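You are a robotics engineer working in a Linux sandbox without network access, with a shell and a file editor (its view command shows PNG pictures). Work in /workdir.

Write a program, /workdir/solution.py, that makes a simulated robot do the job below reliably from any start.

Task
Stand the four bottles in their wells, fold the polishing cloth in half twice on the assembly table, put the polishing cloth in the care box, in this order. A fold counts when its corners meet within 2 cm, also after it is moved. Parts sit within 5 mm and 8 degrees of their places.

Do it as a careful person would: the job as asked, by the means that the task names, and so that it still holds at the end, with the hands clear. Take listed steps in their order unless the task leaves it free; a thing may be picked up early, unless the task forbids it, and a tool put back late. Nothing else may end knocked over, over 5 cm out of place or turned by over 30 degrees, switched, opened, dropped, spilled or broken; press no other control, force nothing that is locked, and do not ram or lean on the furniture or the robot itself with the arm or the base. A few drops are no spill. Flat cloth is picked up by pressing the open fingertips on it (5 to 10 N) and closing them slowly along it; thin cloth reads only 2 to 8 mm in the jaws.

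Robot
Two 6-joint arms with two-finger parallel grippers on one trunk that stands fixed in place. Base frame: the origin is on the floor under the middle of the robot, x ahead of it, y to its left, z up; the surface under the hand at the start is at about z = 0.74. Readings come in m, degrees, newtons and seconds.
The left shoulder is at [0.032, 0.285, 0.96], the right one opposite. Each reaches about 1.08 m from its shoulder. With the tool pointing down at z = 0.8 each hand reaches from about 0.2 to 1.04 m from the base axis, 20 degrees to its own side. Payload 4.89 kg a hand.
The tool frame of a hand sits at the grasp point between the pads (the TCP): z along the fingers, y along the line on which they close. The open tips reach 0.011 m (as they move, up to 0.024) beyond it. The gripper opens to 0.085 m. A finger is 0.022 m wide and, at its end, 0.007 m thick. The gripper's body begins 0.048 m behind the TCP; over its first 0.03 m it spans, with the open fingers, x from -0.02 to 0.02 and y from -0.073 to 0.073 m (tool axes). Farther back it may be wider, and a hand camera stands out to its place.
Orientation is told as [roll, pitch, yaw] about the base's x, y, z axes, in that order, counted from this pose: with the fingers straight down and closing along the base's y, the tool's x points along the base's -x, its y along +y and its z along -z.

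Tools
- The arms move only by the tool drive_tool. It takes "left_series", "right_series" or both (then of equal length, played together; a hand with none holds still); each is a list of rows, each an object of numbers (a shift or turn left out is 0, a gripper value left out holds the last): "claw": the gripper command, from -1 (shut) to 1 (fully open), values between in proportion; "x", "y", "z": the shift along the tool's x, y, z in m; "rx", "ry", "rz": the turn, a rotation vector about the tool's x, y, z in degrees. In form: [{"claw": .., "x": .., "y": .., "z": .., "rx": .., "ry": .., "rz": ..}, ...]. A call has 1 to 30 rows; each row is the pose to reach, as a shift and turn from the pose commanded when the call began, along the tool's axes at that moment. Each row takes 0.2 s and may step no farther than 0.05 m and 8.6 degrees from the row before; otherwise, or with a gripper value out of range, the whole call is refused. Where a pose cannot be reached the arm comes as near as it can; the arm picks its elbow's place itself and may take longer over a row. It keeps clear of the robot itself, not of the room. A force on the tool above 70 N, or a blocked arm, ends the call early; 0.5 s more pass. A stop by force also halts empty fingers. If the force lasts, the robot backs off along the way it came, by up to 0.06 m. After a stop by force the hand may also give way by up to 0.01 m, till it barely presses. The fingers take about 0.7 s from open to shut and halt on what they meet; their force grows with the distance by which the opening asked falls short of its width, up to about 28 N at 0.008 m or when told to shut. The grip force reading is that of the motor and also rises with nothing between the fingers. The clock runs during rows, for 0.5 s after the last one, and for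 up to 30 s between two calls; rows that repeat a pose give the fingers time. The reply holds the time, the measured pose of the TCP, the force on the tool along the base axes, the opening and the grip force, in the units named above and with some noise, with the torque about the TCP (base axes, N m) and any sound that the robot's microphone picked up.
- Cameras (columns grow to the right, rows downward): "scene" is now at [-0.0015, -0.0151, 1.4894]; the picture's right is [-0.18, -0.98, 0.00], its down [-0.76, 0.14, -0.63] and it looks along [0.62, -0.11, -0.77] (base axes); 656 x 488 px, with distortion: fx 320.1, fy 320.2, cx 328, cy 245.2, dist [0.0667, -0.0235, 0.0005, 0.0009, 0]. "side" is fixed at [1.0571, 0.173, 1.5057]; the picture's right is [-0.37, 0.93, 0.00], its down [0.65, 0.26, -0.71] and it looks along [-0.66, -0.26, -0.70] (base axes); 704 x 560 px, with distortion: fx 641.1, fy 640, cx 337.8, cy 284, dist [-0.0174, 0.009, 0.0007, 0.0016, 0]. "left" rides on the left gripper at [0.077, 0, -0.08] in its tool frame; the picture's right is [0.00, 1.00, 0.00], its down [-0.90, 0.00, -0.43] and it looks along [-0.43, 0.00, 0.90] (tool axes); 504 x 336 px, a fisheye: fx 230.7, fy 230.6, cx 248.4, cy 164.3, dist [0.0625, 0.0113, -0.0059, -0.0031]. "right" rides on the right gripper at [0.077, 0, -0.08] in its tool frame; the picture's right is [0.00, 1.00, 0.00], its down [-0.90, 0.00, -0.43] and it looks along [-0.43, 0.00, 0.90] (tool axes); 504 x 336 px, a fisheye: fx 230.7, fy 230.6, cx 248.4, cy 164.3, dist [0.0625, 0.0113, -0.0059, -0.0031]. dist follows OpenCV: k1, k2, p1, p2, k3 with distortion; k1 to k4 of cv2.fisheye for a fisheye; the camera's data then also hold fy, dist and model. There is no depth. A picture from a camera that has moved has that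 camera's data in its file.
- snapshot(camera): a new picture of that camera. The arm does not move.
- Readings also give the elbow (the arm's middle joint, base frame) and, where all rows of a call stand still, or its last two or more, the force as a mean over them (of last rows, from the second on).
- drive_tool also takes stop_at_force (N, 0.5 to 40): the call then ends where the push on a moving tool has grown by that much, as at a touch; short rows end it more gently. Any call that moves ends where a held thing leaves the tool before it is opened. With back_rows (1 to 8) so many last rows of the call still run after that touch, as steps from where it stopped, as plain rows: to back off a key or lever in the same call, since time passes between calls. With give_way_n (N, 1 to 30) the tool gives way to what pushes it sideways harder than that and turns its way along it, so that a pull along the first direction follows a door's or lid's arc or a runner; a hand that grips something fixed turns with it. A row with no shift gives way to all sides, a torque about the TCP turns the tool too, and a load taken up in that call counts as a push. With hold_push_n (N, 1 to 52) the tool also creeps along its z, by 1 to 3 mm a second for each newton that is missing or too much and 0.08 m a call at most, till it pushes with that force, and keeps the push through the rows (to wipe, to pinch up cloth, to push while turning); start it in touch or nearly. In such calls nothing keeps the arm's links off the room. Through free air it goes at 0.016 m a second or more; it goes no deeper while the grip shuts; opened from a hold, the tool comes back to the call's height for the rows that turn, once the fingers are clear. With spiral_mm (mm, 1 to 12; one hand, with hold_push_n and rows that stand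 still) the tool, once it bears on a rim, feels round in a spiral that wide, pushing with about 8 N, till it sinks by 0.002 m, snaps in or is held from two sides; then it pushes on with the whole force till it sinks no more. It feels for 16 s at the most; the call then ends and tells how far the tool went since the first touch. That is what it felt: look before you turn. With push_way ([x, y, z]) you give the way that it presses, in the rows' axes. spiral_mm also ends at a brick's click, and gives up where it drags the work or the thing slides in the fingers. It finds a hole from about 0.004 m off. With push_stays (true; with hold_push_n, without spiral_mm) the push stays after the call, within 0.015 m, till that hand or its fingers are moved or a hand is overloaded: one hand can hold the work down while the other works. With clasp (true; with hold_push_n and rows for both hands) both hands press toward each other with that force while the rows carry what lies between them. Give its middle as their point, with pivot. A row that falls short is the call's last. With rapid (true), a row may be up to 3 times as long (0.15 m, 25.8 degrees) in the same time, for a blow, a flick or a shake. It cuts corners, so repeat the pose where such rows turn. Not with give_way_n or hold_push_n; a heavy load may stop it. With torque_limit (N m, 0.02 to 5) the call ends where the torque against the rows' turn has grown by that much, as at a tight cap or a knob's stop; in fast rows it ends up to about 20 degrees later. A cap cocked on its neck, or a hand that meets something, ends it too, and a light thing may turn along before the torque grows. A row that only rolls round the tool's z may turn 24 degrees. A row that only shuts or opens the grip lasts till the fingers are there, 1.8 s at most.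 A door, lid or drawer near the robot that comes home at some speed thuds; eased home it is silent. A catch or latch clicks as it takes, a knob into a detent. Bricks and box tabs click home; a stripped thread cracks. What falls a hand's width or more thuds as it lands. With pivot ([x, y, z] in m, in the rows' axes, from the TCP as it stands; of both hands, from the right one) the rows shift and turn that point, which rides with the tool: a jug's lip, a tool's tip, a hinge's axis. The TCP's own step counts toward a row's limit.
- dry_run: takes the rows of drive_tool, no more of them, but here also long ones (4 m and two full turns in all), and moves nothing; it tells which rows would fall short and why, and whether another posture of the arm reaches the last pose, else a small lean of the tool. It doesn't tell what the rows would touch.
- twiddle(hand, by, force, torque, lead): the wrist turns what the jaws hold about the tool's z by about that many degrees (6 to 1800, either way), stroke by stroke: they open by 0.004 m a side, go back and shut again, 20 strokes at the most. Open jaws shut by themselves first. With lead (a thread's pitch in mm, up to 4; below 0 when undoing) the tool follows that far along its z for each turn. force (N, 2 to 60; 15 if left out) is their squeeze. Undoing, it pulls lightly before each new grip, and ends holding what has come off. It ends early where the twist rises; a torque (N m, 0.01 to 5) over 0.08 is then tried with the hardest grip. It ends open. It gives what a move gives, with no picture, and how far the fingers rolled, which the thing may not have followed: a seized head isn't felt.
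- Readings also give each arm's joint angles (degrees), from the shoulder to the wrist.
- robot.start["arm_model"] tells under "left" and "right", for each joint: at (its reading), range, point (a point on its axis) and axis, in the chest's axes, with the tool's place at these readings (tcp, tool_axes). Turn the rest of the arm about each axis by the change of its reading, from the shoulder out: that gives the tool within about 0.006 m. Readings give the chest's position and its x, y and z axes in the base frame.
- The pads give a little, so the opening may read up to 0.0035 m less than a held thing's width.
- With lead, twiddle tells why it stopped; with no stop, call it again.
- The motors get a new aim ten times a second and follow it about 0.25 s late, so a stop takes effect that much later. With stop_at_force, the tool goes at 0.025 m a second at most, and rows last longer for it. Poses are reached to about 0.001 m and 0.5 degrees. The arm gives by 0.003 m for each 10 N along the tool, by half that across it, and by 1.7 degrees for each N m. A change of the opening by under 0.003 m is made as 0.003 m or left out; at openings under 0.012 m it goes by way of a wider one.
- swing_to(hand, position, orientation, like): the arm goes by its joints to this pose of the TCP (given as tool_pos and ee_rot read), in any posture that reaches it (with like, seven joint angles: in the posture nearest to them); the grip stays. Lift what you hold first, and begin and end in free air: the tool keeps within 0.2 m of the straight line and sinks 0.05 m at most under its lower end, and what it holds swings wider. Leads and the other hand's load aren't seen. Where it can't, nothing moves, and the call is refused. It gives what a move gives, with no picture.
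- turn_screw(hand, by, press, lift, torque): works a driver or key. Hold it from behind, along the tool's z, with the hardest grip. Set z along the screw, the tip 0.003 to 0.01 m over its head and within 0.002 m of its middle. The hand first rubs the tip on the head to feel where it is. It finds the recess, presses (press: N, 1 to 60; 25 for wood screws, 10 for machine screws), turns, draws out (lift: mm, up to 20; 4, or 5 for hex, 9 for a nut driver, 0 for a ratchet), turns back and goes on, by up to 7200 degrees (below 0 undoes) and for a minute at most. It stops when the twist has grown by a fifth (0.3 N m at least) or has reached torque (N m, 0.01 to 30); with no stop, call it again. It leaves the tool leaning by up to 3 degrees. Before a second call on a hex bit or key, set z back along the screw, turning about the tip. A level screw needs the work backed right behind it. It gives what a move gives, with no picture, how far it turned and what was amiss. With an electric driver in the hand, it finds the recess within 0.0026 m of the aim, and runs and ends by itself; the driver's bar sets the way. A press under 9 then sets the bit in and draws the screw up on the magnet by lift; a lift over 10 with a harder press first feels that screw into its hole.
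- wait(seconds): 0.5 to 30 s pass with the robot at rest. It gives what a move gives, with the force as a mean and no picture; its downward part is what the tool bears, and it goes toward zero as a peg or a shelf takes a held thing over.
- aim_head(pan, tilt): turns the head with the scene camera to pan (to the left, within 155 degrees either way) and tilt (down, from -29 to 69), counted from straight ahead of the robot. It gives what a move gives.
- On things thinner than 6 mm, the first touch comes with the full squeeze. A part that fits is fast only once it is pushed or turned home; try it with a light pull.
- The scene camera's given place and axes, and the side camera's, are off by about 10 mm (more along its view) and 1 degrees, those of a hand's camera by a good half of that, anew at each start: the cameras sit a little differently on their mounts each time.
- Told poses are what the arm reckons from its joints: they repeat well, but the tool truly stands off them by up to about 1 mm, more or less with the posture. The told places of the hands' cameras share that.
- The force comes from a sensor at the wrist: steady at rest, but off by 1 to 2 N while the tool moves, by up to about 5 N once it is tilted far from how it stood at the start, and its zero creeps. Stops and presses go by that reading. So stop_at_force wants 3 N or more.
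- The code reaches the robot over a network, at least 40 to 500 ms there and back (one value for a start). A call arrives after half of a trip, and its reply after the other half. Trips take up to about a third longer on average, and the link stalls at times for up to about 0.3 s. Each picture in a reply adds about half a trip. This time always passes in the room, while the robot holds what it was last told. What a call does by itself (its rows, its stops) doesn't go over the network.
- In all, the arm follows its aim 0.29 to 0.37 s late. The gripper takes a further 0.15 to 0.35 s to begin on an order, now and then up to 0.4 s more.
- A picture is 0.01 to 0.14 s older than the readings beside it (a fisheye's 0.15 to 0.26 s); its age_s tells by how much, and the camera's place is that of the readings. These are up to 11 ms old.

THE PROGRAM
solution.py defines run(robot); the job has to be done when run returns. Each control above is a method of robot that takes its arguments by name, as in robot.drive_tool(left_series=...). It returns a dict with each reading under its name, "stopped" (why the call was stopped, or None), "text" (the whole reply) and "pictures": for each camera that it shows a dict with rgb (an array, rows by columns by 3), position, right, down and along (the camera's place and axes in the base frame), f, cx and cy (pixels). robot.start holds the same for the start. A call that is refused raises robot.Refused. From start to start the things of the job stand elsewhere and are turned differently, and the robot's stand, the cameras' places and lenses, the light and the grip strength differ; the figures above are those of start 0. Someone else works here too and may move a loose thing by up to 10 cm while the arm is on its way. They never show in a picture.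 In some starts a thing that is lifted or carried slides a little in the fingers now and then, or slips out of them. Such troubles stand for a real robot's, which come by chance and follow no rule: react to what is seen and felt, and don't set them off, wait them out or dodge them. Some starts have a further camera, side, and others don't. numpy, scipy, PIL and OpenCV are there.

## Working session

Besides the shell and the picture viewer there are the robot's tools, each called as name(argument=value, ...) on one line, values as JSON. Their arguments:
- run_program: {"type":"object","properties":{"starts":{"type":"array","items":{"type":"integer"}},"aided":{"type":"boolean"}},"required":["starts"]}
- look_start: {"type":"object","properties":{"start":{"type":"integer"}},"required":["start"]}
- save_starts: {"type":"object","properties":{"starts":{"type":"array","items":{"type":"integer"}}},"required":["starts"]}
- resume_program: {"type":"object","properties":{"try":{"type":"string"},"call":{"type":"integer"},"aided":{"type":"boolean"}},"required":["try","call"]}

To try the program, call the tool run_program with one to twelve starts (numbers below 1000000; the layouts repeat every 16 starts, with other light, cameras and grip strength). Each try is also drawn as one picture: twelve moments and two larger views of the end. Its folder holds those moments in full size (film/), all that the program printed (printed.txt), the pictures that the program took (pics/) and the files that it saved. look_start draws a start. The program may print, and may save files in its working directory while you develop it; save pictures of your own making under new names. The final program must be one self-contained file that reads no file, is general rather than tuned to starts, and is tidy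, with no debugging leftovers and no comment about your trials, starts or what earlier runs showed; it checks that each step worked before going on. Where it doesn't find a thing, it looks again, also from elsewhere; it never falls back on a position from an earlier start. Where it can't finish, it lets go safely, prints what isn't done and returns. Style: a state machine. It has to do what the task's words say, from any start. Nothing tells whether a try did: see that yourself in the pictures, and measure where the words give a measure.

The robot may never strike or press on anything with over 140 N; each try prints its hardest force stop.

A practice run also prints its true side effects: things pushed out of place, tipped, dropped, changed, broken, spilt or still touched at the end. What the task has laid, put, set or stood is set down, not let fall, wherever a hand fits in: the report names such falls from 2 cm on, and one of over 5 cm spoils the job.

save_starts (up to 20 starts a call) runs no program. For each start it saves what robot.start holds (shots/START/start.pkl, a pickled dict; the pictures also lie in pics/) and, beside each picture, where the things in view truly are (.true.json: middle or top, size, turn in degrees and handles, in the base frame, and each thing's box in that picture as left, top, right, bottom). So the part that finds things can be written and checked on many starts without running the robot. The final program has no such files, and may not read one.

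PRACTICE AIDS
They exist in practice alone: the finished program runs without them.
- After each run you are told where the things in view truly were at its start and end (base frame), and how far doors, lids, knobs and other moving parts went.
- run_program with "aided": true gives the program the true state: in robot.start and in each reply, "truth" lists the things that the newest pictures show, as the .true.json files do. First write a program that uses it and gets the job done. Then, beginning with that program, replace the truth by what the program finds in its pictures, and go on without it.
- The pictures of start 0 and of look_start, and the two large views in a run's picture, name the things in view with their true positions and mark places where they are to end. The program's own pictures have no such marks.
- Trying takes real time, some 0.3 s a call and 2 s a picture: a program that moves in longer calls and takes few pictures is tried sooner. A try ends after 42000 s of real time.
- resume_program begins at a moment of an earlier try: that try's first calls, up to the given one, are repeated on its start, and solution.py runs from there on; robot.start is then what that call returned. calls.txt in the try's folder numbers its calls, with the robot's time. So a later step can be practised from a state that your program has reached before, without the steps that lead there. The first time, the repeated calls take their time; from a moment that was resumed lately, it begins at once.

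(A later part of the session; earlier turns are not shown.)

```bash
cd /workdir && cat src/85_clothjob.py
```

```text
class ClothStates(BottleStates):

    def find_cloth(self):
        """Look over the whole table for the cloth."""
        rig, room = self.rig, self.room
        for looks in FIRST_LOOKS:
            self.glide(looks, OPEN)
            shots = [rig.shot(arm) for arm in looks]
            room.map_table(shots)
            room.map_cloth(shots)
            if room.cloth_middle() is not None:
                self.cloth_at = room.cloth_middle()
                return self.inspect_cloth
        raise Trouble("the cloth is not seen")

    def look_at_cloth(self):
        """Both hands look down on the cloth, each from its own side."""
        rig, room = self.rig, self.room
        for _ in range(3):
            self.glide({arm: within_reach(arm, at(self.cloth_at + 0.1 * side, 0.99), down_frame(side))
                        for arm, side in SIDES.items()}, OPEN)
            outline = Outline([rig.shot(arm) for arm in SIDES], TABLE + 0.004, self.cloth_at, 0.36, room.others(None))
            aimed, self.cloth_at = self.cloth_at, outline.middle
            if np.linalg.norm(outline.middle - aimed) < 0.04:
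                break
        return outline

    def inspect_cloth(self):
        """Judge from the cloth's outline what is to be done with it next."""
        room = self.room
        self.outline = self.look_at_cloth()
        self.corners = self.outline.oblong(AHEAD)
        folds = folds_of(self.corners)
        on_table = (room.support(self.outline.ring) == TABLE).mean() > 0.97
        if on_table and folds in (0, self.folds) and self.fold_is_true(folds):
            self.folds = folds
            return (self.first_fold, self.second_fold, self.check_box)[folds]
        return self.start_over(layered=bool(folds or self.folds))

    def start_over(self, layered):
        """The state that opens the cloth out again. Where corners lie on each other, one hand must part them first."""
        self.folds, self.lower = 0, []
        self.tries["spread"] += 1
        return self.drag_cloth if layered or self.tries["spread"] > 2 else self.spread_cloth

    def fold_is_true(self, folds):
        """Whether, by the outline, the corners just laid over meet those that were seen beneath them."""
        lower, self.lower, errors = self.lower, [], [0.0]
        for corner, toward in lower:
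            offsets = self.corners - corner
            near = np.argmin(np.linalg.norm(offsets, axis=1))
            spine = max((offsets[near - 1], offsets[(near + 1) % 4]), key=lambda offset: offset @ toward)
            errors.append(np.linalg.norm(offsets[near]))
            errors.append(2 * (spine @ toward - SHAPES[folds][folds - 1]) if folds else 0.0)
        return max(errors) < 0.03

    def pinch(self, poses, newtons):
        """Press the open fingertips down at these poses and close them. Gives what each hand then holds."""
        rig = self.rig
        idle = {arm: rig.force(arm)[2] for arm in poses}
        rig.go({arm: [(position + 0.016 * UP, frame)] for arm, (position, frame) in poses.items()})
        rig.move({arm: [pose] for arm, pose in poses.items()}, step=0.008)
        for _ in range(4):
            excess = {arm: rig.force(arm)[2] - idle[arm] - newtons for arm in poses}
            if max(map(abs, excess.values())) < 2.5:
                break
            rig.move({arm: [rig.shifted(arm, np.clip(excess[arm] / 2500, -0.002, 0.008) * UP)] for arm in poses})
        self.pinching = list(poses)
        rig.grip({arm: 0.0 for arm in poses}, lift=0.0012)
        return {arm: rig.width(arm) for arm in poses}

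    def carry(self, ways, **options):
        """Move hands that hold the cloth, and check that they still do."""
        self.rig.go(ways, **options)
        if min(self.rig.width(arm) for arm in ways) < 0.0012:
            raise Trouble("the cloth has left the fingers")

    def release(self, opening, rise=0.0):
        rig, arms = self.rig, self.pinching
        rig.grip({arm: opening for arm in arms}, lift=rise)
        self.pinching = []
        rig.go({arm: [rig.shifted(arm, 0.09 * UP)] for arm in arms})

    def pinch_tips(self, tips, outward):
        """Look at each tip from close by, then pinch it. False if the cloth no longer lies as it did."""
        rig, room = self.rig, self.room
        poses = {arm: tip_pose(room, arm, tip, outward[arm]) for arm, tip in tips.items()}
        self.glide({arm: (position + 0.075 * UP, frame) for arm, (position, frame) in poses.items()}, TIP_OPENING)
        for arm, tip in tips.items():
            floor = poses[arm][0][2] - tip_reach(TIP_OPENING)
            near = [t for t in Outline([rig.shot(arm)], floor + 0.007, tip.point, 0.15, room.others(None)).tips()
                    if np.linalg.norm(t.point - tip.point) < 0.025 and angle(t.out, tip.out) < 40]
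            poses[arm] = tip_pose(room, arm, near[0], outward[arm]) if near else None
            if poses[arm] is None:
                return False
        if min(self.pinch(poses, 4.0).values()) < 0.0012:
            raise Trouble("a tip of the cloth was missed")
        return True

    def spread_cloth(self):
        """Take two neighbouring corners, let the cloth hang from them, and draw it out flat on the table."""
        rig = self.rig
        tips = choose_tips(self.room, self.outline)
        if tips is None:
            return self.drag_cloth
        if not self.pinch_tips(tips, SIDES):
            return self.inspect_cloth
        place = folding_place(self.room)
        span = np.linalg.norm(rig.told[LEFT][0] - rig.told[RIGHT][0])
        start, rise = (rig.told[LEFT][0] + rig.told[RIGHT][0]) / 2, 0.1 * UP
        hang, swing = at(place - 0.24 * AHEAD, 1.09), wrap(90 - bearing(rig.told[LEFT][0] - rig.told[RIGHT][0]))
        ways = {}
        for arm, side in SIDES.items():
            position, frame = rig.told[arm]
            twist = wrap(bearing(side) - bearing(frame[:, 0]))
            ways[arm] = [(position + rise, frame)] + [
                (start + rise + (hang - start - rise) * [s, s, math.sqrt(s)] + turn(UP, s * swing) @ (position - start) * 0.98,
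                 turn(UP, s * twist) @ frame) for s in (0.25, 0.5, 0.75, 1.0)]
        self.carry(ways)
        rig.move({arm: [(hang + (CLOTH / 2 - 0.005) * side, down_frame(side))] for arm, side in SIDES.items()},
                 step=0.005, stop_at_force=3)
        span = np.linalg.norm(rig.told[LEFT][0] - rig.told[RIGHT][0])
        self.carry({arm: [(at(place + x * AHEAD + span / 2 * side, z), down_frame(side)) for x, z in LAYING]
                    for arm, side in SIDES.items()})
        self.release(0.04, rise=0.004)
        self.cloth_at = place
        return self.inspect_cloth

    def drag_cloth(self):
        """Lift the cloth by one tip, so that it falls open, and draw it out over the folding place."""
        rig, room, middle = self.rig, self.room, self.outline.middle
        options = []
        for tip in sorted(self.outline.tips(), key=lambda tip: -tip.sharpness - 4 * np.linalg.norm(tip.point - middle)):
            for arm in SIDES:
                pose = tip_pose(room, arm, tip, tip.out)
                way = pose and drawing_way(room, arm, arm.roll(*pose))
                if way:
                    options.append((arm, tip, way))
                    break
        if not options:
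            raise Trouble("no tip of the cloth is within reach")
        arm, tip, way = options[self.tries["drag"] // 2 % len(options)]
        self.tries["drag"] += 1
        self.glide({other: PARK[other] for other in SIDES if other is not arm})
        if not self.pinch_tips({arm: tip}, {arm: tip.out}):
            return self.inspect_cloth
        position, roll = rig.told[arm][0], arm.roll(*rig.told[arm])
        self.carry({arm: [within_reach(arm, *hanging_pose(arm, at(position, z), roll)) for z in (0.85, 1.0, way[0][0][2])]
                    + way[:1]}, pause=4)
        self.carry({arm: way[1:]})
        self.release(0.04, rise=0.004)
        self.cloth_at, self.tries["spread"] = (way[0][0] + way[-1][0]) * [0.5, 0.5, 0], 0
        return self.inspect_cloth

    def pinch_edge(self, ends, out):
        """Pinch the edge that faces out, each arm near the corner given to it, with its camera toward that corner.

        False if the cloth no longer lies as it did."""
        rig, pinch = self.rig, PINCHES[self.folds]
        self.glide({arm: (position + 0.045 * UP, frame) for arm, (corner, side) in ends.items()
                    for position, frame in [edge_pose(corner - pinch.inset * side, out, side, pinch)]}, pinch.width)
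        poses = {}
        for arm, (corner, side) in ends.items():
            outline = Outline([rig.shot(arm)], TABLE + 0.004 + 0.003 * self.folds, corner, 0.15)
            corner, blunt = outline.corner(corner, unit(out + side), 0.018)
            point = outline.edge(corner - pinch.inset * side, out) if blunt < 0.018 else None
            if point is None:
                return False
            poses[arm] = edge_pose(point, out, side, pinch)
        for width in self.pinch(poses, 7.0).values():
            if not pinch.thickness[0] < width < pinch.thickness[1]:
                raise Trouble("the fingers have not all the layers of the cloth's edge")
        return True

    def lay_down(self, pins, out):
        """Set each outer fingertip on its pin's place and keep it there while the other finger lets the flap fall."""
        rig, pinch = self.rig, PINCHES[self.folds]
        self.carry({arm: [finger_pose(point, out, side, PIN_LEAN, rig.width(arm))] for arm, (point, side) in pins.items()},
                   step=0.012)
        for _ in range(3):
            steps = {}
            for arm, (point, side) in pins.items():
                widths = [rig.width(arm), *np.linspace(max(0.013, rig.width(arm) + 0.004), pinch.opening, 9)]
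                steps[arm] = [(*finger_pose(point, out, side, PIN_LEAN, width), asked)
                              for width, asked in zip(widths + widths[-1:], widths[1:] + 2 * widths[-1:])]
            if not rig.play(steps):
                break
        self.pinching = []
        rig.go({arm: [rig.shifted(arm, 0.09 * UP)] for arm in pins})

    def fold(self, hands, toward, aside):
        """Lay the edge that faces toward over the one opposite; aside is each hand's allowance on its aim.

        Each hand has the corner that it carries, the corner that this is to meet, and the side that they are on."""
        rig, pinch = self.rig, PINCHES[self.folds]
        if not all(arm.reaches(*edge_pose(upper - pinch.inset * side, toward, side, pinch), spare=0.002)
                   for arm, (upper, _, side) in hands.items()):
            return self.start_over(layered=self.folds > 0)
        if not self.pinch_edge({arm: (upper, side) for arm, (upper, _, side) in hands.items()}, toward):
            return self.inspect_cloth
        starts = {arm: rig.told[arm][0] for arm in hands}
        lowers = {arm: lower for arm, (_, lower, _) in hands.items()}

        def pin(arm):
            return at(lowers[arm] + pinch.flap * toward - pinch.inset * hands[arm][2] + aside[arm], TABLE + pinch.pin)

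        def arc(marks, raised):
            return {arm: [finger_pose(at(starts[arm] + share * (pin(arm) - starts[arm]), TABLE + raised + z), toward,
                                      hands[arm][2], lean, rig.width(arm)) for share, z, lean in marks] for arm in hands}

        self.carry(arc(RISING, 0.0), pause=1)
        for arm, (_, lower, side) in hands.items():
            outline = Outline([rig.shot(arm)], TABLE + 0.004 + 0.003 * self.folds, lower, 0.13)
            lowers[arm] = outline.corner(lower, unit(side - toward), 0.045)[0]
            if lowers[arm] is None:
                raise Trouble("the lower corner of the cloth is not seen")
        self.carry(arc(SINKING, pinch.pin), step=0.03)
        self.lay_down({arm: (pin(arm), hands[arm][2]) for arm in hands}, toward)
        self.folds, self.tries["spread"] = self.folds + 1, 0
        self.lower = [(lower, toward) for lower in lowers.values()]
        self.cloth_at = self.cloth_at - CLOTH / 4 * toward
        return self.inspect_cloth

    def first_fold(self):
        """Both hands bring the far edge onto the near one.

        The upper layer is set a little to the left, as it will be the inner one of the second fold."""
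        near_right, far_right, far_left, near_left = self.corners
        left = unit(far_left + near_left - far_right - near_right)
        ahead = np.cross(left, UP)
        return self.fold({LEFT: (far_left, near_left, left), RIGHT: (far_right, near_right, -left)},
                         ahead, {LEFT: 0.008 * left, RIGHT: 0.008 * left - 0.005 * ahead})

    def second_fold(self):
        """The right hand brings the right edge onto the left one, so that the new crease faces the box."""
        near_right, _, _, near_left = self.corners
        right = unit(near_right - near_left)
        near = np.cross(right, UP)
        self.glide({LEFT: PARK[LEFT]})
        return self.fold({RIGHT: (near_right, near_left, near)}, right, {RIGHT: -0.002 * near})

    def check_box(self):
        """Before the cloth is taken up, see that the box and the bottles are where they were."""
        self.glide({LEFT: PARK[LEFT]})
        return self.stow_cloth if self.bottles_stand(self.look_into_box()) else self.choose_bottle

    def look_into_box(self):
        return self.look(RIGHT, self.room.box.point(-0.12, 0, 0), 1.08)

    def stow_cloth(self):
        """Pinch the middle of the last crease and draw the cloth, low and flat, over the rim onto the floor of the box."""
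        rig, box, pinch = self.rig, self.room.box, PINCHES[2]
        near_right, far_right, _, _ = self.corners
        ahead = unit(far_right - near_right)
        right = np.cross(ahead, UP)
        if not self.pinch_edge({RIGHT: (near_right, -ahead)}, right):
            return self.inspect_cloth
        start, width, (ahead_in_box, left) = rig.told[RIGHT][0], rig.width(RIGHT), box.axes.T[:2]
        middle = box.floor + (pinch.inset - CLOTH / 4 + 0.008) * ahead_in_box
        self.carry({RIGHT: [finger_pose(at(start + x * right, TABLE + z), -right, -ahead, lean, width)
                            for x, z, lean in PEELING]
                    + [finger_pose(middle + y * left + z * UP, left, -ahead_in_box, lean, width)
                       for y, z, lean in STOWING]}, step=0.03)
        self.lay_down({RIGHT: (middle + (pinch.flap - CLOTH / 4) * left + pinch.pin * UP, -ahead_in_box)}, left)
        self.cloth_at = box.floor * [1, 1, 0]
        return self.square_cloth

    def lies_in_box(self, shot):
        """Whether the shot shows the cloth within the box, at the size that two folds give it."""
        room = self.room
        self.outline = Outline([shot], BOX_FLOOR + 0.012, self.cloth_at, 0.3, room.others(None))
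        size = np.array(cv2.minAreaRect(self.outline.ring[:, :2].astype(np.float32))[1])
        return (room.box.outside(self.outline.ring).max() < 0.003 and np.abs(size - CLOTH / 2).max() < 0.025
                and self.outline.area > 0.85 * size.prod())

    def square_cloth(self):
        """Rest the shut fingers lightly on the loose corners and slide them against the box's wall, to even them."""
        rig, box = self.rig, self.room.box
        if not self.lies_in_box(self.look_into_box()):
            return self.inspect_cloth
        ring = box.local(self.outline.ring)
        left = ring[ring[:, 0] < ring[:, 0].min() + 0.05, 1].max()
        near = ring[ring[:, 1] > left - 0.05, 0].min()
        frames = [turn(box.axes[:, 1], lean) @ down_frame(-box.axes[:, 0]) for lean in (0, -10, -20)]

        def pose(y, z):
            poses = [(box.point(near + 0.04, y - 0.035, BOX_FLOOR + z) - tip_reach(0.0) * frame[:, 2], frame)
                     for frame in frames]
            return next((pose for pose in poses if RIGHT.reaches(*pose)), poses[-1])

        self.glide({RIGHT: pose(left, 0.05)}, 0.0)
        rig.go({RIGHT: [pose(left, 0.015), pose(BOX_HALF_WIDTH + 0.009, 0.015)]}, step=0.008, pause=1)
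        rig.go({RIGHT: [pose(BOX_HALF_WIDTH + 0.009, 0.1)]})
        return self.check_result

    def check_result(self):
        """See that the cloth lies folded within the box, and the bottles still stand in their wells."""
        shot = self.look_into_box()
        self.stowed = self.lies_in_box(shot)
        if not self.bottles_stand(shot):
            return self.choose_bottle
        return self.finish if self.stowed else self.inspect_cloth
```

```bash
cd /workdir && cat src/10_geometry.py src/20_gripper.py src/30_shot.py src/55_cloth.py
```

```text
import collections
import functools
import math

import cv2
import numpy as np
from scipy import ndimage
from scipy.optimize import least_squares
from scipy.spatial.transform import Rotation

TABLE = 0.74
UP = np.array([0.0, 0.0, 1.0])
TOOL_DOWN = np.diag([-1.0, 1.0, -1.0])
OPEN = 0.085


# ---------------------------------------------------------------- geometry

def unit(v):
    v = np.asarray(v, float)
    return v / max(np.linalg.norm(v), 1e-12)


def at(xy, z):
    return np.array([xy[0], xy[1], z], float)


def heading(degrees):
    return np.array([math.cos(math.radians(degrees)), math.sin(math.radians(degrees)), 0.0])


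def bearing(v):
    return math.degrees(math.atan2(v[1], v[0]))


def wrap(degrees):
    return (degrees + 180.0) % 360.0 - 180.0


def turn(axis, degrees):
    return Rotation.from_rotvec(unit(axis) * math.radians(degrees)).as_matrix()


def turn_onto(a, b):
    """The least turn that takes the direction a to the direction b."""
    return turn(np.cross(a, b) + 1e-12, angle(a, b))


def angle(a, b):
    return math.degrees(math.acos(np.clip(unit(a) @ unit(b), -1.0, 1.0)))


def angle_between_frames(a, b):
    return math.degrees(Rotation.from_matrix(a.T @ b).magnitude())


def rpy(roll=0.0, pitch=0.0, yaw=0.0):
    return Rotation.from_euler("xyz", [roll, pitch, yaw], degrees=True).as_matrix() @ TOOL_DOWN


def to_rpy(frame):
    return Rotation.from_matrix(frame @ TOOL_DOWN).as_euler("xyz", degrees=True)


def frame_about(z):
    """Right-handed axes, as columns, whose third one is z."""
    z = unit(z)
    x = unit(np.cross([0.0, 1.0, 0.0] if abs(z[1]) < 0.8 else [1.0, 0.0, 0.0], z))
    return np.column_stack([x, np.cross(z, x), z])


def tip_reach(width):
    """How far the fingertips reach beyond the TCP at this opening."""
    return math.sqrt(0.057 ** 2 - (width / 2 - 0.006) ** 2) - 0.033


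def sample(image, uv, outside=0.0):
    uv = np.asarray(uv, np.float32)
    flat = uv.reshape(-1, 2)
    rows = -(-len(flat) // 1024)
    grid = np.zeros((rows * 1024, 2), np.float32)
    grid[:len(flat)] = flat
    out = cv2.remap(image, grid.reshape(rows, 1024, 2), None, cv2.INTER_LINEAR,
                    borderValue=(outside,) * 4)
    return out.reshape((rows * 1024,) + image.shape[2:])[:len(flat)].reshape(uv.shape[:-1] + image.shape[2:])


class Lens:
    """A placed camera: where points fall in its picture, and the rays of its pixels."""

    def __init__(self, picture, fix=None):
        u, _, vt = np.linalg.svd(np.column_stack([picture["right"], picture["down"], picture["along"]]))
        self.told_axes, self.told_place = u @ vt, np.array(picture["position"], float)
        self.focal = np.array([picture["f"], picture.get("fy", picture["f"])])
        self.centre = np.array([picture["cx"], picture["cy"]])
        self.dist = np.array(picture.get("dist", np.zeros(5)), float)
        self.fisheye = picture.get("model") == "fisheye"
        self.size = picture["rgb"].shape[1::-1]
        self.correct(np.zeros(6) if fix is None else fix)

    def correct(self, fix):
        """Apply a mount error: a shift (m) and a turn (rad) in the camera's own axes."""
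        self.place = self.told_place + self.told_axes @ fix[:3]
        self.axes = self.told_axes @ Rotation.from_rotvec(fix[3:]).as_matrix()

    def _bend(self, theta):
        k, t2 = self.dist, theta * theta
        return theta * (1 + t2 * (k[0] + t2 * (k[1] + t2 * (k[2] + t2 * k[3]))))

    def project(self, points):
        c = (np.asarray(points, float) - self.place) @ self.axes
        off = np.maximum(np.hypot(c[..., 0], c[..., 1]), 1e-9)
        theta = np.arctan2(off, c[..., 2])
        limit = 1.35 if self.fisheye else 1.05
        if self.fisheye:
            radius = self._bend(np.minimum(theta, limit))
        else:
            r, k = np.tan(np.minimum(theta, limit)), self.dist
            radius = r * (1 + r * r * (k[0] + r * r * (k[1] + r * r * k[4])))
        radius = np.where(theta > limit, radius + 10 * (theta - limit) + 1, radius)
        return c[..., :2] * (radius / off)[..., None] * self.focal + self.centre

    def rays(self, uv):
        xy = (np.asarray(uv, float) - self.centre) / self.focal
        radius = np.maximum(np.hypot(xy[..., 0], xy[..., 1]), 1e-9)
        grid = np.linspace(0, 1.35 if self.fisheye else 1.05, 400)
        if self.fisheye:
            table = self._bend(grid)
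        else:
            r, k = np.tan(grid), self.dist
            table = np.maximum.accumulate(r * (1 + r * r * (k[0] + r * r * (k[1] + r * r * k[4]))))
        theta = np.interp(radius, table, grid)
        c = np.concatenate([xy * (np.sin(theta) / radius)[..., None], np.cos(theta)[..., None]], -1)
        return c @ self.axes.T

    def on_level(self, uv, z):
        d = self.rays(uv)
        return self.place + d * ((z - self.place[2]) / np.minimum(d[..., 2], -0.02))[..., None]


class Grid:
    """A level map: rows run along the base's x, columns along its y."""

    def __init__(self, centre, half, cell):
        half = np.broadcast_to(half, 2)
        self.origin, self.cell = np.asarray(centre[:2], float) - half, cell
        self.shape = tuple(int(round(2 * h / cell)) + 1 for h in half)

    def points(self, z):
        i, j = np.indices(self.shape)
        return np.stack([self.origin[0] + i * self.cell, self.origin[1] + j * self.cell, np.full(self.shape, z)], -1)

    def xy(self, uv):
        return self.origin + np.asarray(uv, float)[..., ::-1] * self.cell

    def uv(self, xy):
        return ((np.asarray(xy, float)[..., :2] - self.origin) / self.cell)[..., ::-1]
# ---------------------------------------------------------------- the gripper and its camera

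# Edges of one half of the open gripper's outline as its own camera sees it (tool frame, mm).
OUTLINE = np.array([
    [[10.6, 48.0, 9.3], [10.6, 43.5, 9.0]], [[9.0, 42.35, 10.7], [-9.0, 42.4, 10.4]],
    [[-10.3, 42.6, 7.0], [-10.25, 42.6, -22.0]], [[12.9, 70.1, -68.4], [12.7, 73.3, -43.8]],
    [[7.85, 65.1, -32.5], [8.1, 60.0, -30.85]], [[11.15, 13.8, -48.25], [11.15, 7.8, -48.25]],
    [[11.1, 6.2, -48.65], [11.0, 0.8, -50.05]]]) / 1000
CAMERA_AT = np.array([0.0768, 0.0, -0.0806])
CAMERA_AXES = np.array([[0.0, -0.9025, -0.4307], [1.0, 0.0, 0.0], [0.0, -0.4307, 0.9025]])
MIRROR = np.array([1.0, -1.0, 1.0])


def in_tool_frame(picture):
    """The same picture, with its camera placed in the tool's own frame."""
    return dict(picture, position=CAMERA_AT, right=CAMERA_AXES[:, 0], down=CAMERA_AXES[:, 1],
                along=CAMERA_AXES[:, 2])


def calibrate_mount(picture):
    """The mount error of a hand camera, from the outline of its open fingers; None if that isn't seen."""
    lens = Lens(in_tool_frame(picture))
    red = picture["rgb"][..., 0].astype(np.float32)
    share = np.linspace(0, 1, 10)[None, :, None]
    half = (OUTLINE[:, :1] * (1 - share) + OUTLINE[:, 1:] * share).reshape(-1, 3)
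    along = np.repeat(OUTLINE[:, 1] - OUTLINE[:, 0], 10, axis=0)
    points, along = np.vstack([half, half * MIRROR]), np.vstack([along, -along * MIRROR])

    def outward():
        uv = lens.project(points)
        t = lens.project(points + 0.01 * along) - uv
        return uv, t[:, ::-1] * [-1, 1] / np.linalg.norm(t, axis=1)[:, None]

    uv, normal = outward()
    steps = np.arange(-0.018, 0.0181, 0.001)
    shifts = np.stack(np.meshgrid(steps, steps, steps[::2]), -1).reshape(-1, 3)
    moved = lens.project(points[None] - (shifts @ lens.axes.T)[:, None])
    soft = cv2.GaussianBlur(red, (0, 0), 1.5)
    contrast = sample(soft, moved + 3 * normal, np.nan) - sample(soft, moved - 3 * normal, np.nan)
    fix = np.r_[shifts[np.nan_to_num(np.clip(contrast, -40, 60)).sum(1).argmax()], 0, 0, 0]
    spread = np.array([0.009] * 3 + [0.018] * 3)
    for span in (5, 3, 2):
        lens.correct(fix)
        uv, normal = outward()
        offset, strength = find_edges(red, uv, normal, span)
        good = strength > 2
        edge = uv + offset[:, None] * normal

        def misfit(x):
            lens.correct(x)
            return np.r_[((lens.project(points) - edge) * normal).sum(1)[good], x / spread]

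        fit = least_squares(misfit, fix, loss="soft_l1", f_scale=0.4, x_scale=0.001)
        fix = fit.x
    return fix if good.sum() > 55 and np.median(np.abs(fit.fun)) < 0.35 else None


def find_edges(image, uv, normal, span):
    """Where, within span pixels along each normal, the image rises most steeply, and how steeply."""
    offsets = np.arange(-span - 1, span + 1.01, 0.25)
    profile = sample(image, uv[:, None] + offsets[None, :, None] * normal[:, None], np.nan)
    slope = ndimage.gaussian_filter1d(profile, 3, order=1, mode="nearest")
    whole = np.isfinite(slope).all(1)
    slope = np.nan_to_num(slope)
    best, rows = slope.argmax(1), np.arange(len(uv))
    inner = np.clip(best, 2, len(offsets) - 3)
    a, b, c = slope[rows, inner - 1], slope[rows, inner], slope[rows, inner + 1]
    fine = np.clip(0.5 * (a - c) / np.minimum(a - 2 * b + c, -1e-9), -1, 1)
    return offsets[inner] + 0.25 * fine, np.where(whole & (best == inner), b, 0.0)


def block(x, y, z, step=1.0):
    """Points on the faces of a box that spans the ranges x, y and z."""
    lines = [np.linspace(a, b, max(2, int(math.ceil(abs(b - a) / step)) + 1)) for a, b in (x, y, z)]
    grid = np.stack(np.meshgrid(*lines, indexing="ij"), -1)
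    face = np.ones(grid.shape[:3], bool)
    face[1:-1, 1:-1, 1:-1] = False
    return grid[face]


def drum(radius, z, step=1.0, count=16):
    """Points on a cylinder about the z axis."""
    ring = radius * np.array([heading(a) for a in np.arange(count) * 360 / count])
    levels = np.linspace(z[0], z[1], max(2, int(math.ceil(abs(z[1] - z[0]) / step)) + 1))
    return np.vstack([ring + level * UP for level in levels])


def finger_parts(width, step=1.0):
    """The convex parts of both fingers at this opening, as points in the tool frame."""
    h, e = width / 2, tip_reach(width)
    knuckle = block((-0.0195, 0.0195), (h + 0.001, h + 0.013), (e - 0.052, e - 0.039), step)
    outer = block((-0.0135, 0.0135), (h + 0.019, h + 0.032), (e - 0.057, e - 0.043), step)
    hinge = block((-0.0195, 0.0195), (0.007, 0.019), (-0.09, -0.08), step)
    elbow = block((-0.0135, 0.0135), (0.055, 0.069), (-0.098, -0.086), step)
    pad = block((-0.011, 0.011), (h, h + 0.0072), (e - 0.0375, e), step)
    back = np.vstack([block((-0.007, 0.007), (h, h + 0.011), (e - 0.012, e - 0.007), step),
                      block((-0.008, 0.008), (h, h + 0.016), (e - 0.045, e - 0.036), step)])
    parts = [pad, back, np.vstack([knuckle, outer])]
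    for a, b in ((knuckle, hinge), (outer, elbow)):
        parts.append(np.vstack([a, b, (a + b.mean(0) - a.mean(0)) * 0.5 + a * 0.5]))
    return parts + [part * MIRROR for part in parts]


def palm_parts(step=1.0):
    return [block((-0.013, 0.013), (-0.015, 0.015), (-0.06, -0.048), step),
            block((-0.02, 0.02), (-0.03, 0.03), (-0.08, -0.056), step),
            block((-0.032, 0.032), (-0.032, 0.032), (-0.1, -0.078), step)]


def gripper_mask(picture, fix, width):
    """The pixels of a hand camera's picture that its own gripper may cover."""
    lens = Lens(in_tool_frame(picture), fix)
    mask = np.zeros(picture["rgb"].shape[:2], np.uint8)
    for part in finger_parts(width) + palm_parts():
        uv = np.clip(lens.project(part), -500, 1500)
        cv2.fillConvexPoly(mask, cv2.convexHull(np.round(uv).astype(np.int32)), 1)
    return cv2.dilate(mask, np.ones((5, 5), np.uint8)) > 0
# ---------------------------------------------------------------- pictures and colours

def ramp(value, low, high):
    return np.clip((value - low) / (high - low), 0.0, 1.0)


def chroma(rgb):
    """Red and blue against green, as logarithms, and the brightness."""
    soft = cv2.GaussianBlur(rgb.astype(np.float32), (0, 0), 0.7) + 4
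    return np.log(soft[..., 0] / soft[..., 1]), np.log(soft[..., 2] / soft[..., 1]), soft[..., 1]


def wood_tint(picture):
    """The commonest colour of the bright middle of a picture that looks down on the table."""
    red, blue, light = chroma(picture["rgb"])
    rows, cols = light.shape
    middle = (slice(rows // 5, rows), slice(cols // 8, -cols // 8))
    bright = light[middle] > np.percentile(light[middle], 55)
    values = np.stack([red[middle][bright], blue[middle][bright]], -1)
    tint = np.median(values, 0)
    for _ in range(5):
        tint = values[np.linalg.norm(values - tint, axis=1) < 0.06].mean(0)
    return tint


class Shot:
    """A hand camera's picture, sorted by colour; colours count from that of the table's wood."""

    def __init__(self, picture, fix, tint, width):
        self.lens = Lens(picture, fix)
        self.rgb = picture["rgb"].astype(np.float32)
        red, blue, light = chroma(picture["rgb"])
        self.red, self.blue = red - np.float32(tint[0]), blue - np.float32(tint[1])
        rows, cols = np.indices(light.shape)
        off_axis = np.hypot(cols - self.lens.centre[0], rows - self.lens.centre[1]) / self.lens.focal[0]
        self.known = (~gripper_mask(picture, fix, width) & (off_axis < 1.12)).astype(np.float32)
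        woody = (np.hypot(self.red - 0.03, self.blue + 0.02) < 0.1) & (self.known > 0)
        self.light = light / np.float32(np.percentile(light[woody], 88) if woody.sum() > 2000 else 160.0)
        self._maps = {}

    def colour(self, name):
        """How much each pixel looks like the named material, from 0 to 1."""
        if name not in self._maps:
            r, b, light = self.red, self.blue, self.light
            neutral = ramp(b, 0.07, 0.19) * ramp(r, -0.5, -0.36) * ramp(r + b, 0.3, 0.2)
            self._maps[name] = {
                "white": lambda: neutral * ramp(light, 0.38, 0.56),
                "grey": lambda: neutral * ramp(light, 0.28, 0.44) * ramp(light, 1.45, 1.25),
                "black": lambda: ramp(b, 0.04, 0.16) * ramp(r, -0.5, -0.36) * ramp(r + b, 0.42, 0.28)
                * ramp(light, 0.62, 0.42),
                "teal": lambda: ramp(r, -0.26, -0.46) * ramp(b, 0.04, 0.16),
                "orange": lambda: ramp(r - b, 0.25, 0.45) * ramp(r, 0.04, 0.12),
                "green": lambda: ramp(r, -0.14, -0.38) * ramp(b, 0.12, 0.02),
                "slate": lambda: ramp(b, 0.12, 0.26) * ramp(r, -0.46, -0.34) * ramp(r, 0.0, -0.08)
                * ramp(light, 0.8, 0.6),
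                "card": lambda: ramp(r - b, 0.06, 0.13) * ramp(r - b, 0.42, 0.3),
                "brown": lambda: ramp(np.abs(r - b - 0.06), 0.26, 0.2) * ramp(np.abs(r + b - 0.03), 0.17, 0.12),
                "wood": lambda: ramp(np.abs(r - b), 0.16, 0.11) * ramp(b, 0.12, 0.07)
                * ramp(np.abs(cv2.GaussianBlur(r + b, (0, 0), 2) + 0.02), 0.085, 0.055),
            }[name]().astype(np.float32)
        return self._maps[name]


def level_map(shots, name, grid, z, bottles=()):
    """The named colour on a level plane, averaged over the shots, and where any of them sees that plane."""
    points, value, seen = grid.points(z), 0.0, 0.0
    for shot in shots:
        known = shot.known * ~silhouette_mask(shot.lens, bottles)
        layers = sample(np.dstack([shot.colour(name) * known, known]), shot.lens.project(points))
        value, seen = value + layers[..., 0], seen + layers[..., 1]
    return (value / np.maximum(seen, 1e-3)).astype(np.float32), seen > 0.5
# ---------------------------------------------------------------- seeing the cloth

CLOTH = 0.32


class Tip:
    """A pointed place of the cloth's outline, the way it points, and how much it looks like a corner."""

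    def __init__(self, point, out, sharpness):
        self.point, self.out, self.sharpness = point, out, sharpness


class Outline:
    """The cloth's outline on a level plane: a ring of points, anticlockwise, one for each millimetre."""

    def __init__(self, shots, z, centre, half, bottles=()):
        grid = Grid(centre, half, 0.001 if half < 0.2 else 0.0015)
        points = grid.points(z)
        green = np.full(grid.shape, np.inf, np.float32)
        for shot in shots:
            known = shot.known * ~silhouette_mask(shot.lens, bottles)
            layers = sample(np.dstack([shot.colour("green"), known]), shot.lens.project(points))
            green = np.where(layers[..., 1] > 0.9, np.minimum(green, layers[..., 0]), green)
        seen = np.isfinite(green)
        mask = cv2.morphologyEx((seen & (green > 0.5)).astype(np.uint8), cv2.MORPH_OPEN, np.ones((2, 2), np.uint8))
        mask = ndimage.binary_fill_holes(largest_part(mask > 0))
        self.area = mask.sum() * grid.cell ** 2
        if self.area < 0.002:
            raise Trouble("the cloth is not seen")
        ring = grid.xy(max(cv2.findContours(mask.astype(np.uint8), cv2.RETR_EXTERNAL, cv2.CHAIN_APPROX_NONE)[0],
                           key=len)[:, 0])
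        ring = ndimage.gaussian_filter1d(ring, 1.0, axis=0, mode="wrap")
        ring = ring if cv2.contourArea(ring.astype(np.float32), oriented=True) > 0 else ring[::-1]
        ring = np.vstack([ring, ring[:1]])
        run = np.r_[0, np.cumsum(np.linalg.norm(np.diff(ring, axis=0), axis=1))]
        marks = np.arange(0, run[-1], 0.001)
        self.ring = np.column_stack([np.interp(marks, run, ring[:, 0]), np.interp(marks, run, ring[:, 1]), 0 * marks])
        clear = ndimage.binary_erosion(seen, iterations=3).astype(np.float32)
        self.seen = sample(clear, grid.uv(self.ring)) > 0.9
        self.middle = at(grid.xy(np.argwhere(mask).mean(0)[::-1]), 0.0)

    def _stretch(self, index, first, last):
        return np.arange(index + first, index + last + 1) % len(self.ring)

    def tips(self):
        """The pointed places, the most corner-like first."""
        ring, sharpness, out = self.ring, 0.0, 0.0
        for reach in (10, 30):
            a, b = ring - np.roll(ring, reach, 0), np.roll(ring, -reach, 0) - ring
            bend = np.degrees(np.arctan2(np.cross(a, b)[:, 2], (a * b).sum(1)))
            sharpness, out = sharpness + np.minimum(bend, 100 + 0.1 * bend) / 180, a - b
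        seen = ndimage.minimum_filter1d(self.seen, 25, mode="wrap")
        peaks = np.flatnonzero((sharpness == ndimage.maximum_filter1d(sharpness, 41, mode="wrap")) & seen)
        return [Tip(ring[i], unit(out[i]), sharpness[i]) for i in peaks[np.argsort(-sharpness[peaks])]
                if sharpness[i] > 0.5]

    def corner(self, near, out, reach):
        """The corner that points this way near a place, and by how much it is blunt; None if it isn't seen."""
        close = np.flatnonzero(np.linalg.norm(self.ring - near, axis=1) < reach + 0.01)
        if not len(close):
            return None, np.inf
        index = close[np.argmax(self.ring[close] @ out)]
        tip = self.ring[index]
        if np.linalg.norm(tip - near) > reach or not self.seen[self._stretch(index, -15, 15)].all():
            return None, np.inf
        lines = []
        for side in (self._stretch(index, -45, -8), self._stretch(index, 8, 45)):
            points = self.ring[side[self.seen[side]], :2]
            normal = np.linalg.svd(points - points.mean(0))[2][1]
            lines.append([*normal, normal @ points.mean(0)])
        lines = np.array(lines)
        if abs(np.linalg.det(lines[:, :2])) < 0.85:
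            return tip, 0.02
        meet = at(np.linalg.solve(lines[:, :2], lines[:, 2]), 0.0)
        return meet, np.linalg.norm(meet - tip)

    def edge(self, near, out):
        """Where the edge that faces this way passes by a place; None if it isn't seen there."""
        offset = self.ring - near
        close = (np.abs(offset @ np.cross(UP, out)) < 0.011) & (np.abs(offset @ out) < 0.025) & self.seen
        return near + out * np.percentile(offset[close] @ out, 70) if close.sum() > 8 else None

    def oblong(self, ahead):
        """The corners (near right, far right, far left, near left) if the outline is an oblong; else None."""
        rect = cv2.boxPoints(cv2.minAreaRect(self.ring[:, :2].astype(np.float32)))
        sides = [unit(at(side, 0.0)) for side in rect - np.roll(rect, 1, 0)]
        ahead = max(sides, key=lambda side: side @ ahead)
        left, corners = np.cross(UP, ahead), []
        for out in (-ahead - left, ahead - left, ahead + left, left - ahead):
            corner, blunt = self.corner(at(rect[np.argmax(rect @ out[:2])], 0.0), unit(out), 0.04)
            if blunt > 0.016:
                return None
            corners.append(corner)
        corners = np.array(corners)
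        filled = self.area / cv2.contourArea(corners[:, :2].astype(np.float32))
        return corners if abs(filled - 1) < 0.08 else None


def sides_of(corners):
    """The lengths of the right, far, left and near side."""
    return np.linalg.norm(np.roll(corners, -1, 0) - corners, axis=1)
```

```bash
cd /workdir && cat src/60_motion.py src/70_plan.py
```

```text
# ---------------------------------------------------------------- the arms

class Arm:
    """The kinematics of one arm; the left one is the mirror image of the right."""

    UPPER, FORE, OFFSET, LINK, HAND = 0.425, 0.392, 0.127, 0.1, 0.242

    def __init__(self, name):
        self.name = name
        self.flip = np.ones(3) if name == "right" else MIRROR
        self.base = np.array([0.06, -0.42, 0.96]) * self.flip

    def _wrist(self, position, z):
        centre = position - self.HAND * z
        out = (centre - self.base) * self.flip
        swing = bearing(out) - math.degrees(math.asin(min(1.0, self.OFFSET / max(np.hypot(*out[:2]), 1e-6))))
        across = heading(swing + 90) * self.flip
        return centre, across, unit(np.cross(z * self.flip, across * self.flip)) * self.flip

    def roll(self, position, frame):
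        """The angle of the last joint."""
        link = self._wrist(position, frame[:, 2])[2]
        return math.degrees(math.atan2(np.cross(-link, frame[:, 0]) @ frame[:, 2], -link @ frame[:, 0]))

    def rolled(self, position, z, roll):
        """The tool frame along z in which the last joint has this angle."""
        x = turn(z, roll) @ -self._wrist(position, z)[2]
        return np.column_stack([x, np.cross(z, x), z])

    def reaches(self, position, frame, spare=0.012):
        centre, across, link = self._wrist(position, frame[:, 2])
        span = np.linalg.norm(centre - self.LINK * link - self.OFFSET * across - self.base)
        return (0.22 < span < self.UPPER + self.FORE - spare and abs(frame[:, 2] @ across) < 0.93
                and abs(self.roll(position, frame)) < 168 and link[2] < 0.9)

    def links(self, position, frame):
        """Points on the wrist and the end of the forearm."""
        centre, across, link = self._wrist(position, frame[:, 2])
        corner = centre - self.LINK * link
        return np.vstack([centre + WRIST_DRUM @ frame_about(link).T, corner + FOREARM_DRUM @ frame_about(across).T])


LEFT, RIGHT = Arm("left"), Arm("right")
WRIST_DRUM, FOREARM_DRUM = drum(0.046, (-0.15, 0.06), 0.03, 10), drum(0.05, (-0.19, 0.0), 0.03, 10)
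HAND_BODY = np.vstack(palm_parts(0.012) + [
    drum(0.042, (-0.3, -0.1), 0.025, 12), block((-0.062, -0.04), (-0.02, 0.02), (-0.135, -0.088), 0.012),
    CAMERA_AT + block((-0.02, 0.02), (-0.018, 0.018), (-0.035, 0.004), 0.012) @ CAMERA_AXES.T])


@functools.lru_cache(maxsize=None)
def finger_points(width):
    return np.vstack(finger_parts(width, 0.011))


def between(arm, start, goal, step, turn_step):
    """Poses from start to goal, in small steps that keep the last joint within its range."""
    (p0, r0), (p1, r1) = start, goal
    spin = Rotation.from_matrix(r0.T @ r1).as_rotvec()
    roll0, roll1 = arm.roll(p0, r0), arm.roll(p1, r1)
    swing = Rotation.from_matrix(turn_onto(r0[:, 2], r1[:, 2])).as_rotvec()

    def direct(s):
        return p0 + s * (p1 - p0), r0 @ Rotation.from_rotvec(s * spin).as_matrix()

    def by_roll(s):
        p = p0 + s * (p1 - p0)
        return p, arm.rolled(p, Rotation.from_rotvec(s * swing).apply(r0[:, 2]), roll0 + s * (roll1 - roll0))

    way = by_roll if math.degrees(np.linalg.norm(spin)) > 35 or abs(roll1 - roll0) > 120 else direct
    probe = [way(s) for s in np.linspace(0, 1, 9)]
    turned = 8 * max(angle_between_frames(a[1], b[1]) for a, b in zip(probe, probe[1:]))
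    return way, max(1, math.ceil(np.linalg.norm(p1 - p0) / step), math.ceil(turned / turn_step))


class Trouble(Exception):
    """A step did not go as planned."""


class Rig:
    """Moves the robot, and keeps its last readings and the poses that it was told."""

    def __init__(self, robot):
        self.robot, self.reply = robot, robot.start
        self.told = {arm: self.pose(arm) for arm in (LEFT, RIGHT)}
        self.fix, self.tint = {}, {}

    def pose(self, arm):
        return np.array(self.reply[arm.name + "_tool_pos"]), rpy(*self.reply[arm.name + "_ee_rot"])

    def force(self, arm):
        return np.array(self.reply[arm.name + "_force"])

    def moment(self, arm):
        return np.array(self.reply[arm.name + "_moment"])

    def width(self, arm):
        return self.reply[arm.name + "_gripper_width"]

    def shifted(self, arm, shift):
        return self.told[arm][0] + shift, self.told[arm][1]

    def rest(self, seconds=0.5):
        self.reply = self.robot.wait(seconds=seconds)

    def play(self, steps, **options):
        """Run, for each arm, a list of (position, frame, opening or None). Gives why it was stopped, or None."""
        for first in range(0, len(next(iter(steps.values()))), 30):
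            series = {}
            for arm, poses in steps.items():
                origin, axes = self.told[arm]
                series[arm.name + "_series"] = rows = []
                for position, frame, opening in poses[first:first + 30]:
                    values = [*(position - origin) @ axes, *Rotation.from_matrix(axes.T @ frame).as_rotvec(degrees=True)]
                    rows.append(dict(zip(("x", "y", "z", "rx", "ry", "rz"), map(float, values))))
                    if opening is not None:
                        rows[-1]["claw"] = float(np.clip(2 * opening / OPEN - 1, -1, 1))
            self.reply = self.robot.drive_tool(**series, **options)
            stopped = self.reply["stopped"]
            for arm, poses in steps.items():
                self.told[arm] = poses[first:first + 30][-1][:2]
                if not stopped and np.linalg.norm(self.pose(arm)[0] - self.told[arm][0]) > 0.012:
                    stopped = f"the {arm.name} hand fell short"
            if stopped:
                self.told.update({arm: self.pose(arm) for arm in steps})
                return stopped
        return None

    def move(self, ways, step=0.045, turn_step=8.0, pause=0, **options):
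        """Lead each arm through its waypoints, (position, frame[, opening]), all arms in time with each other."""
        here, steps = {arm: self.told[arm] for arm in ways}, {arm: [] for arm in ways}
        for goals in zip(*ways.values()):
            legs = [between(arm, here[arm], goal[:2], step, turn_step) for arm, goal in zip(ways, goals)]
            count = max(rows for _, rows in legs)
            if len(goals[0]) < 3 or goals[0][2] is None:
                count *= any(not np.allclose(a, b) for arm, goal in zip(ways, goals) for a, b in zip(here[arm], goal))
            for arm, goal, (way, _) in zip(ways, goals, legs):
                steps[arm] += [(*way((i + 1) / count), goal[2] if len(goal) > 2 else None) for i in range(count)]
                here[arm] = goal[:2]
        return self.play({arm: poses + poses[-1:] * pause for arm, poses in steps.items()}, **options)

    def go(self, ways, **options):
        """A move through free air, which nothing should stop."""
        stopped = self.move(ways, **options)
        if stopped:
            raise Trouble(stopped)

    def trim(self, arm):
        """Take out what is left between the told and the measured pose of a hand at rest in free air."""
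        goal, self.told[arm] = self.told[arm], self.pose(arm)
        self.go({arm: [goal]}, pause=1)

    def grip(self, openings, lift=0.0):
        """Set these arms' openings, even if something comes loose on the way."""
        goals = {arm: (*self.shifted(arm, lift * UP), opening) for arm, opening in openings.items()}
        for _ in range(3):
            if not self.play({arm: [goal] for arm, goal in goals.items()}):
                return
            goals = {arm: (*self.told[arm], opening) for arm, opening in openings.items()}

    def picture(self, arm):
        return self.robot.snapshot(camera=arm.name)["pictures"][arm.name]

    def shot(self, arm, picture=None):
        return Shot(picture or self.picture(arm), self.fix[arm], self.tint[arm], self.width(arm))
# ---------------------------------------------------------------- planning around things

CRUISE = 0.94


def to_tool(bottle, pose):
    return bottle.moved(pose[1].T, -pose[1].T @ pose[0])


def from_tool(held, pose):
    return held.moved(pose[1], pose[0])


def pose_for(held, frame, foot):
    """The tool pose, in this frame, that puts a held bottle's foot at that place."""
    return foot - frame @ held.foot, frame


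def within_reach(arm, position, frame):
    """This pose or, if the arm doesn't reach it, the nearest one at its height that it does."""
    out = (position - arm.base) * [1, 1, 0]
    for _ in range(30):
        if arm.reaches(position, frame, spare=0.02):
            break
        position = position + 0.02 * unit(out) * (1 if np.linalg.norm(out) < 0.4 else -1)
    return position, frame


def clearance(room, arm, pose, width, skip=None, load=None, cloth=True):
    """The least room that the hand, the wrist and a held bottle have in this pose."""
    position, frame = pose
    fingers = position + finger_points(round(width, 3)) @ frame.T
    body = np.vstack([position + HAND_BODY @ frame.T, arm.links(position, frame)])
    gaps = [room.distance(fingers, skip).min(), room.distance(body, skip).min() - 0.002,
            fingers[:, 2].min() - TABLE + 0.006, body[:, 2].min() - TABLE - 0.004]
    if cloth:
        gaps += [room.over(room.cloth, fingers).min(), room.over(room.cloth, body).min() + 0.012]
    if load is not None:
        points = from_tool(load, pose).place(np.vstack([load.kind.body[::3], load.kind.cap[::3]]))
        gaps += [room.distance(points, skip).min(), room.over(room.cloth, points).min(), points[:, 2].min() - TABLE]
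    return min(gaps)


def route(room, arm, start, goal, width, load=None, gap=0.018):
    """Waypoints (up, across, down) that keep clear of things; None if there are none.

    A bottle is carried as low as can be. An empty hand crosses above any bottle, wherever that may be put."""
    skip = None if load is None else load.kind
    low = min(start[0][2], goal[0][2])
    heights = np.arange(low, max(1.1, low + 0.01), 0.02)
    for height in heights if load is not None else sorted(heights, key=lambda z: (z < CRUISE - 0.02, abs(z - CRUISE))):
        a, b = [(at(p, max(p[2], height)), frame) for p, frame in (start, goal)]
        way, rows = between(arm, a, b, 0.025, 12.0)
        poses = [way(s) for s in np.linspace(0, 1, rows + 1)]
        if all(arm.reaches(*pose, spare=0.003) for pose in poses[1:]) and \
                all(clearance(room, arm, pose, width, skip, load) > gap for pose in poses[::-1]):
            return [pose for pose, end in ((a, start), (b, goal)) if pose[0][2] > end[0][2] + 1e-6] + [goal]
    return None


class Grasp:
    """A way to take a bottle; slant is the angle between the fingers' direction and the bottle's axis."""

    def __init__(self, bottle, pose, width, slant, merit):
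        self.pose, self.width, self.slant, self.merit = pose, width, slant, merit
        self.held = to_tool(bottle, pose)


def grasp_pose(room, bottle, frame, height):
    """The tool pose in this frame whose fingers cross the axis at that height, tips clear of what is under them."""
    position = bottle.along(height)
    tips = finger_points(round(2 * bottle.kind.radius, 3)) @ frame.T
    floor = bottle.place(bottle.kind.body)[:, 2].min()
    floor = max(TABLE, floor - 0.012) if floor < TABLE + 0.007 else floor
    short = max(0.0, floor + 0.0035 - (position[2] + tips[:, 2].min()))
    return position - frame[:, 2] * short / max(-frame[2, 2], 0.3), frame


def grasps(room, bottle):
    """The ways to take this bottle that are in reach and clear of things, the best first."""
    kind, found = bottle.kind, []
    top_hold = max(kind.height - 0.038, 0.058)
    if bottle.tilt < 45:
        sides = [unit(np.cross(bottle.axis, heading(a))) for a in range(0, 360, 15)]
        options = [(0, top_hold, 0.03), (25, top_hold, 0.0), (40, top_hold - 0.005, -0.01)]
    else:
        sides = [sign * unit(np.cross(bottle.axis, UP)) for sign in (1, -1)]
        options = [(slant, share * kind.height, worth - 0.01 * abs(share - 0.5))
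                   for slant, worth in ((50, 0.03), (45, 0.029), (57, 0.028), (65, 0.024), (90, 0.0), (110, -0.01),
                                        (130, -0.02))
                   for share in (0.3, 0.4, 0.5, 0.6, 0.69, 0.77)
                   if (slant >= 90 or share > 0.35) and share * kind.height < kind.height - 0.024]
    for slant, height, worth in options:
        if bottle.tilt < 45 and slant and any(g.merit > 0.033 for g in found):
            break
        for side in sides:
            toward = np.cross(side, bottle.axis)
            toward *= -1 if bottle.tilt >= 45 and toward[2] > 0 else 1
            z = toward * math.sin(math.radians(slant)) - bottle.axis * math.cos(math.radians(slant))
            pose = grasp_pose(room, bottle, np.column_stack([np.cross(side, z), side, z]), height)
            if not (RIGHT.reaches(*pose) and RIGHT.reaches(pose[0] + 0.07 * UP, pose[1], spare=0.004)):
                continue
            body = pose[0] + HAND_BODY @ pose[1].T
            if bottle.distance(body).min() < 0.004:
                continue
            for gap in (0.011, 0.006):
                width = min(OPEN, 2 * kind.radius + 2 * gap)
                room_left = min(clearance(room, RIGHT, (pose[0] + lift * UP, pose[1]), width, kind) for lift in (0, 0.03))
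                if room_left > 0.002:
                    merit = worth + min(room_left, gap) - 2e-5 * abs(abs(RIGHT.roll(*pose)) - 60)
                    found.append(Grasp(bottle, pose, width, slant, merit))
    return sorted(found, key=lambda g: -g.merit)


def frames_for(held, frame, axis, step):
    """Tool frames that lay the held bottle along the axis, turned about the upright in steps."""
    swung = turn_onto(frame @ held.axis, axis) @ frame
    return [turn(UP, a) @ swung for a in np.arange(0, 360, step)]


def free_spots(room, kind, near, reach):
    """Places on the table or the board with this much room around them, the nearest first."""
    points = room.grid.points(TABLE)[::5, ::5]
    inland = ndimage.distance_transform_edt(room.table & (room.cloth == 0) & (room.clutter == 0))[::5, ::5]
    board = room.board.off_board(points)
    points[..., 2] = np.where(board < 0, BOARD_TOP, TABLE)
    good = (inland * room.grid.cell > reach + 0.02) & (room.box.outside(points) > reach + 0.025)
    good &= (board > reach + 0.008) | (board < -reach - 0.008)
    span = np.linalg.norm((points - RIGHT.base)[..., :2], axis=-1)
    good &= (span > 0.4) & (span < 0.83)
    for other in room.others(kind):
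        good &= other.distance(points + 0.015 * UP) > reach + 0.035
    spots = points[good]
    return spots[np.argsort(np.linalg.norm(spots - at(near, TABLE), axis=1))]


def upright_place(room, held, pose):
    """A tool pose that stands the held bottle on a free spot; None if there is none."""
    kind, best = held.kind, (-np.inf, None)
    frames = frames_for(held, pose[1], UP, 20)
    for count, spot in enumerate(free_spots(room, kind, pose[0], kind.radius)[:150]):
        if best[1] is not None and count >= 20:
            break
        for frame in frames:
            goal = pose_for(held, frame, spot)
            cost = 0.04 * np.linalg.norm(goal[0] - pose[0]) + 1e-4 * abs(RIGHT.roll(*goal) - RIGHT.roll(*pose))
            if 0.025 - cost > best[0] and RIGHT.reaches(*goal, spare=0.03) and \
                    RIGHT.reaches(goal[0] + 0.1 * UP - 0.05 * frame[:, 2], frame):
                room_left = clearance(room, RIGHT, goal, OPEN, kind)
                if room_left > 0.008 and min(room_left, 0.025) - cost > best[0]:
                    best = min(room_left, 0.025) - cost, goal
    return best[1]


def lying_place(room, held, pose):
    """A tool pose that lays the held bottle down where it can be taken at a slant and stood up."""
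    kind = held.kind
    frames = frames_for(held, pose[1], unit(pose[1] @ held.axis * [1, 1, 0]), 30)
    frames.sort(key=lambda frame: angle_between_frames(frame, pose[1]))
    for spot in free_spots(room, kind, pose[0], kind.height / 2)[:60:2]:
        for frame in frames:
            axis = frame @ held.axis
            laid = Bottle(kind, spot + kind.radius * UP - axis * kind.height / 2, axis)
            goal = pose_for(held, frame, laid.foot)
            if RIGHT.reaches(*goal, spare=0.03) and clearance(room, RIGHT, goal, 2 * kind.radius + 0.02, kind) > 0.004:
                again = next(iter(grasps(room, laid)), None)
                if again and again.slant < 60 and again.merit > 0.033 and upright_place(room, again.held, again.pose):
                    return goal
    return None


def well_frame(room, held, pose):
    """The tool frame in which the held bottle goes into its well with the most room for the hand."""
    best, width = (0.001, None), 2 * held.kind.radius + 0.01
    for frame in frames_for(held, pose[1], UP, 10):
        goal = pose_for(held, frame, room.box.well(held.kind))
        if RIGHT.reaches(*goal) and RIGHT.reaches(goal[0] + 0.14 * UP, frame):
            merit = min(clearance(room, RIGHT, goal, width, held.kind), 0.012)
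            merit += 0.002 * abs(frame[:, 1] @ room.box.axes[:, 0]) - 5e-6 * abs(RIGHT.roll(*goal) - RIGHT.roll(*pose))
            if merit > best[0]:
                best = merit, frame
    return best[1]
```

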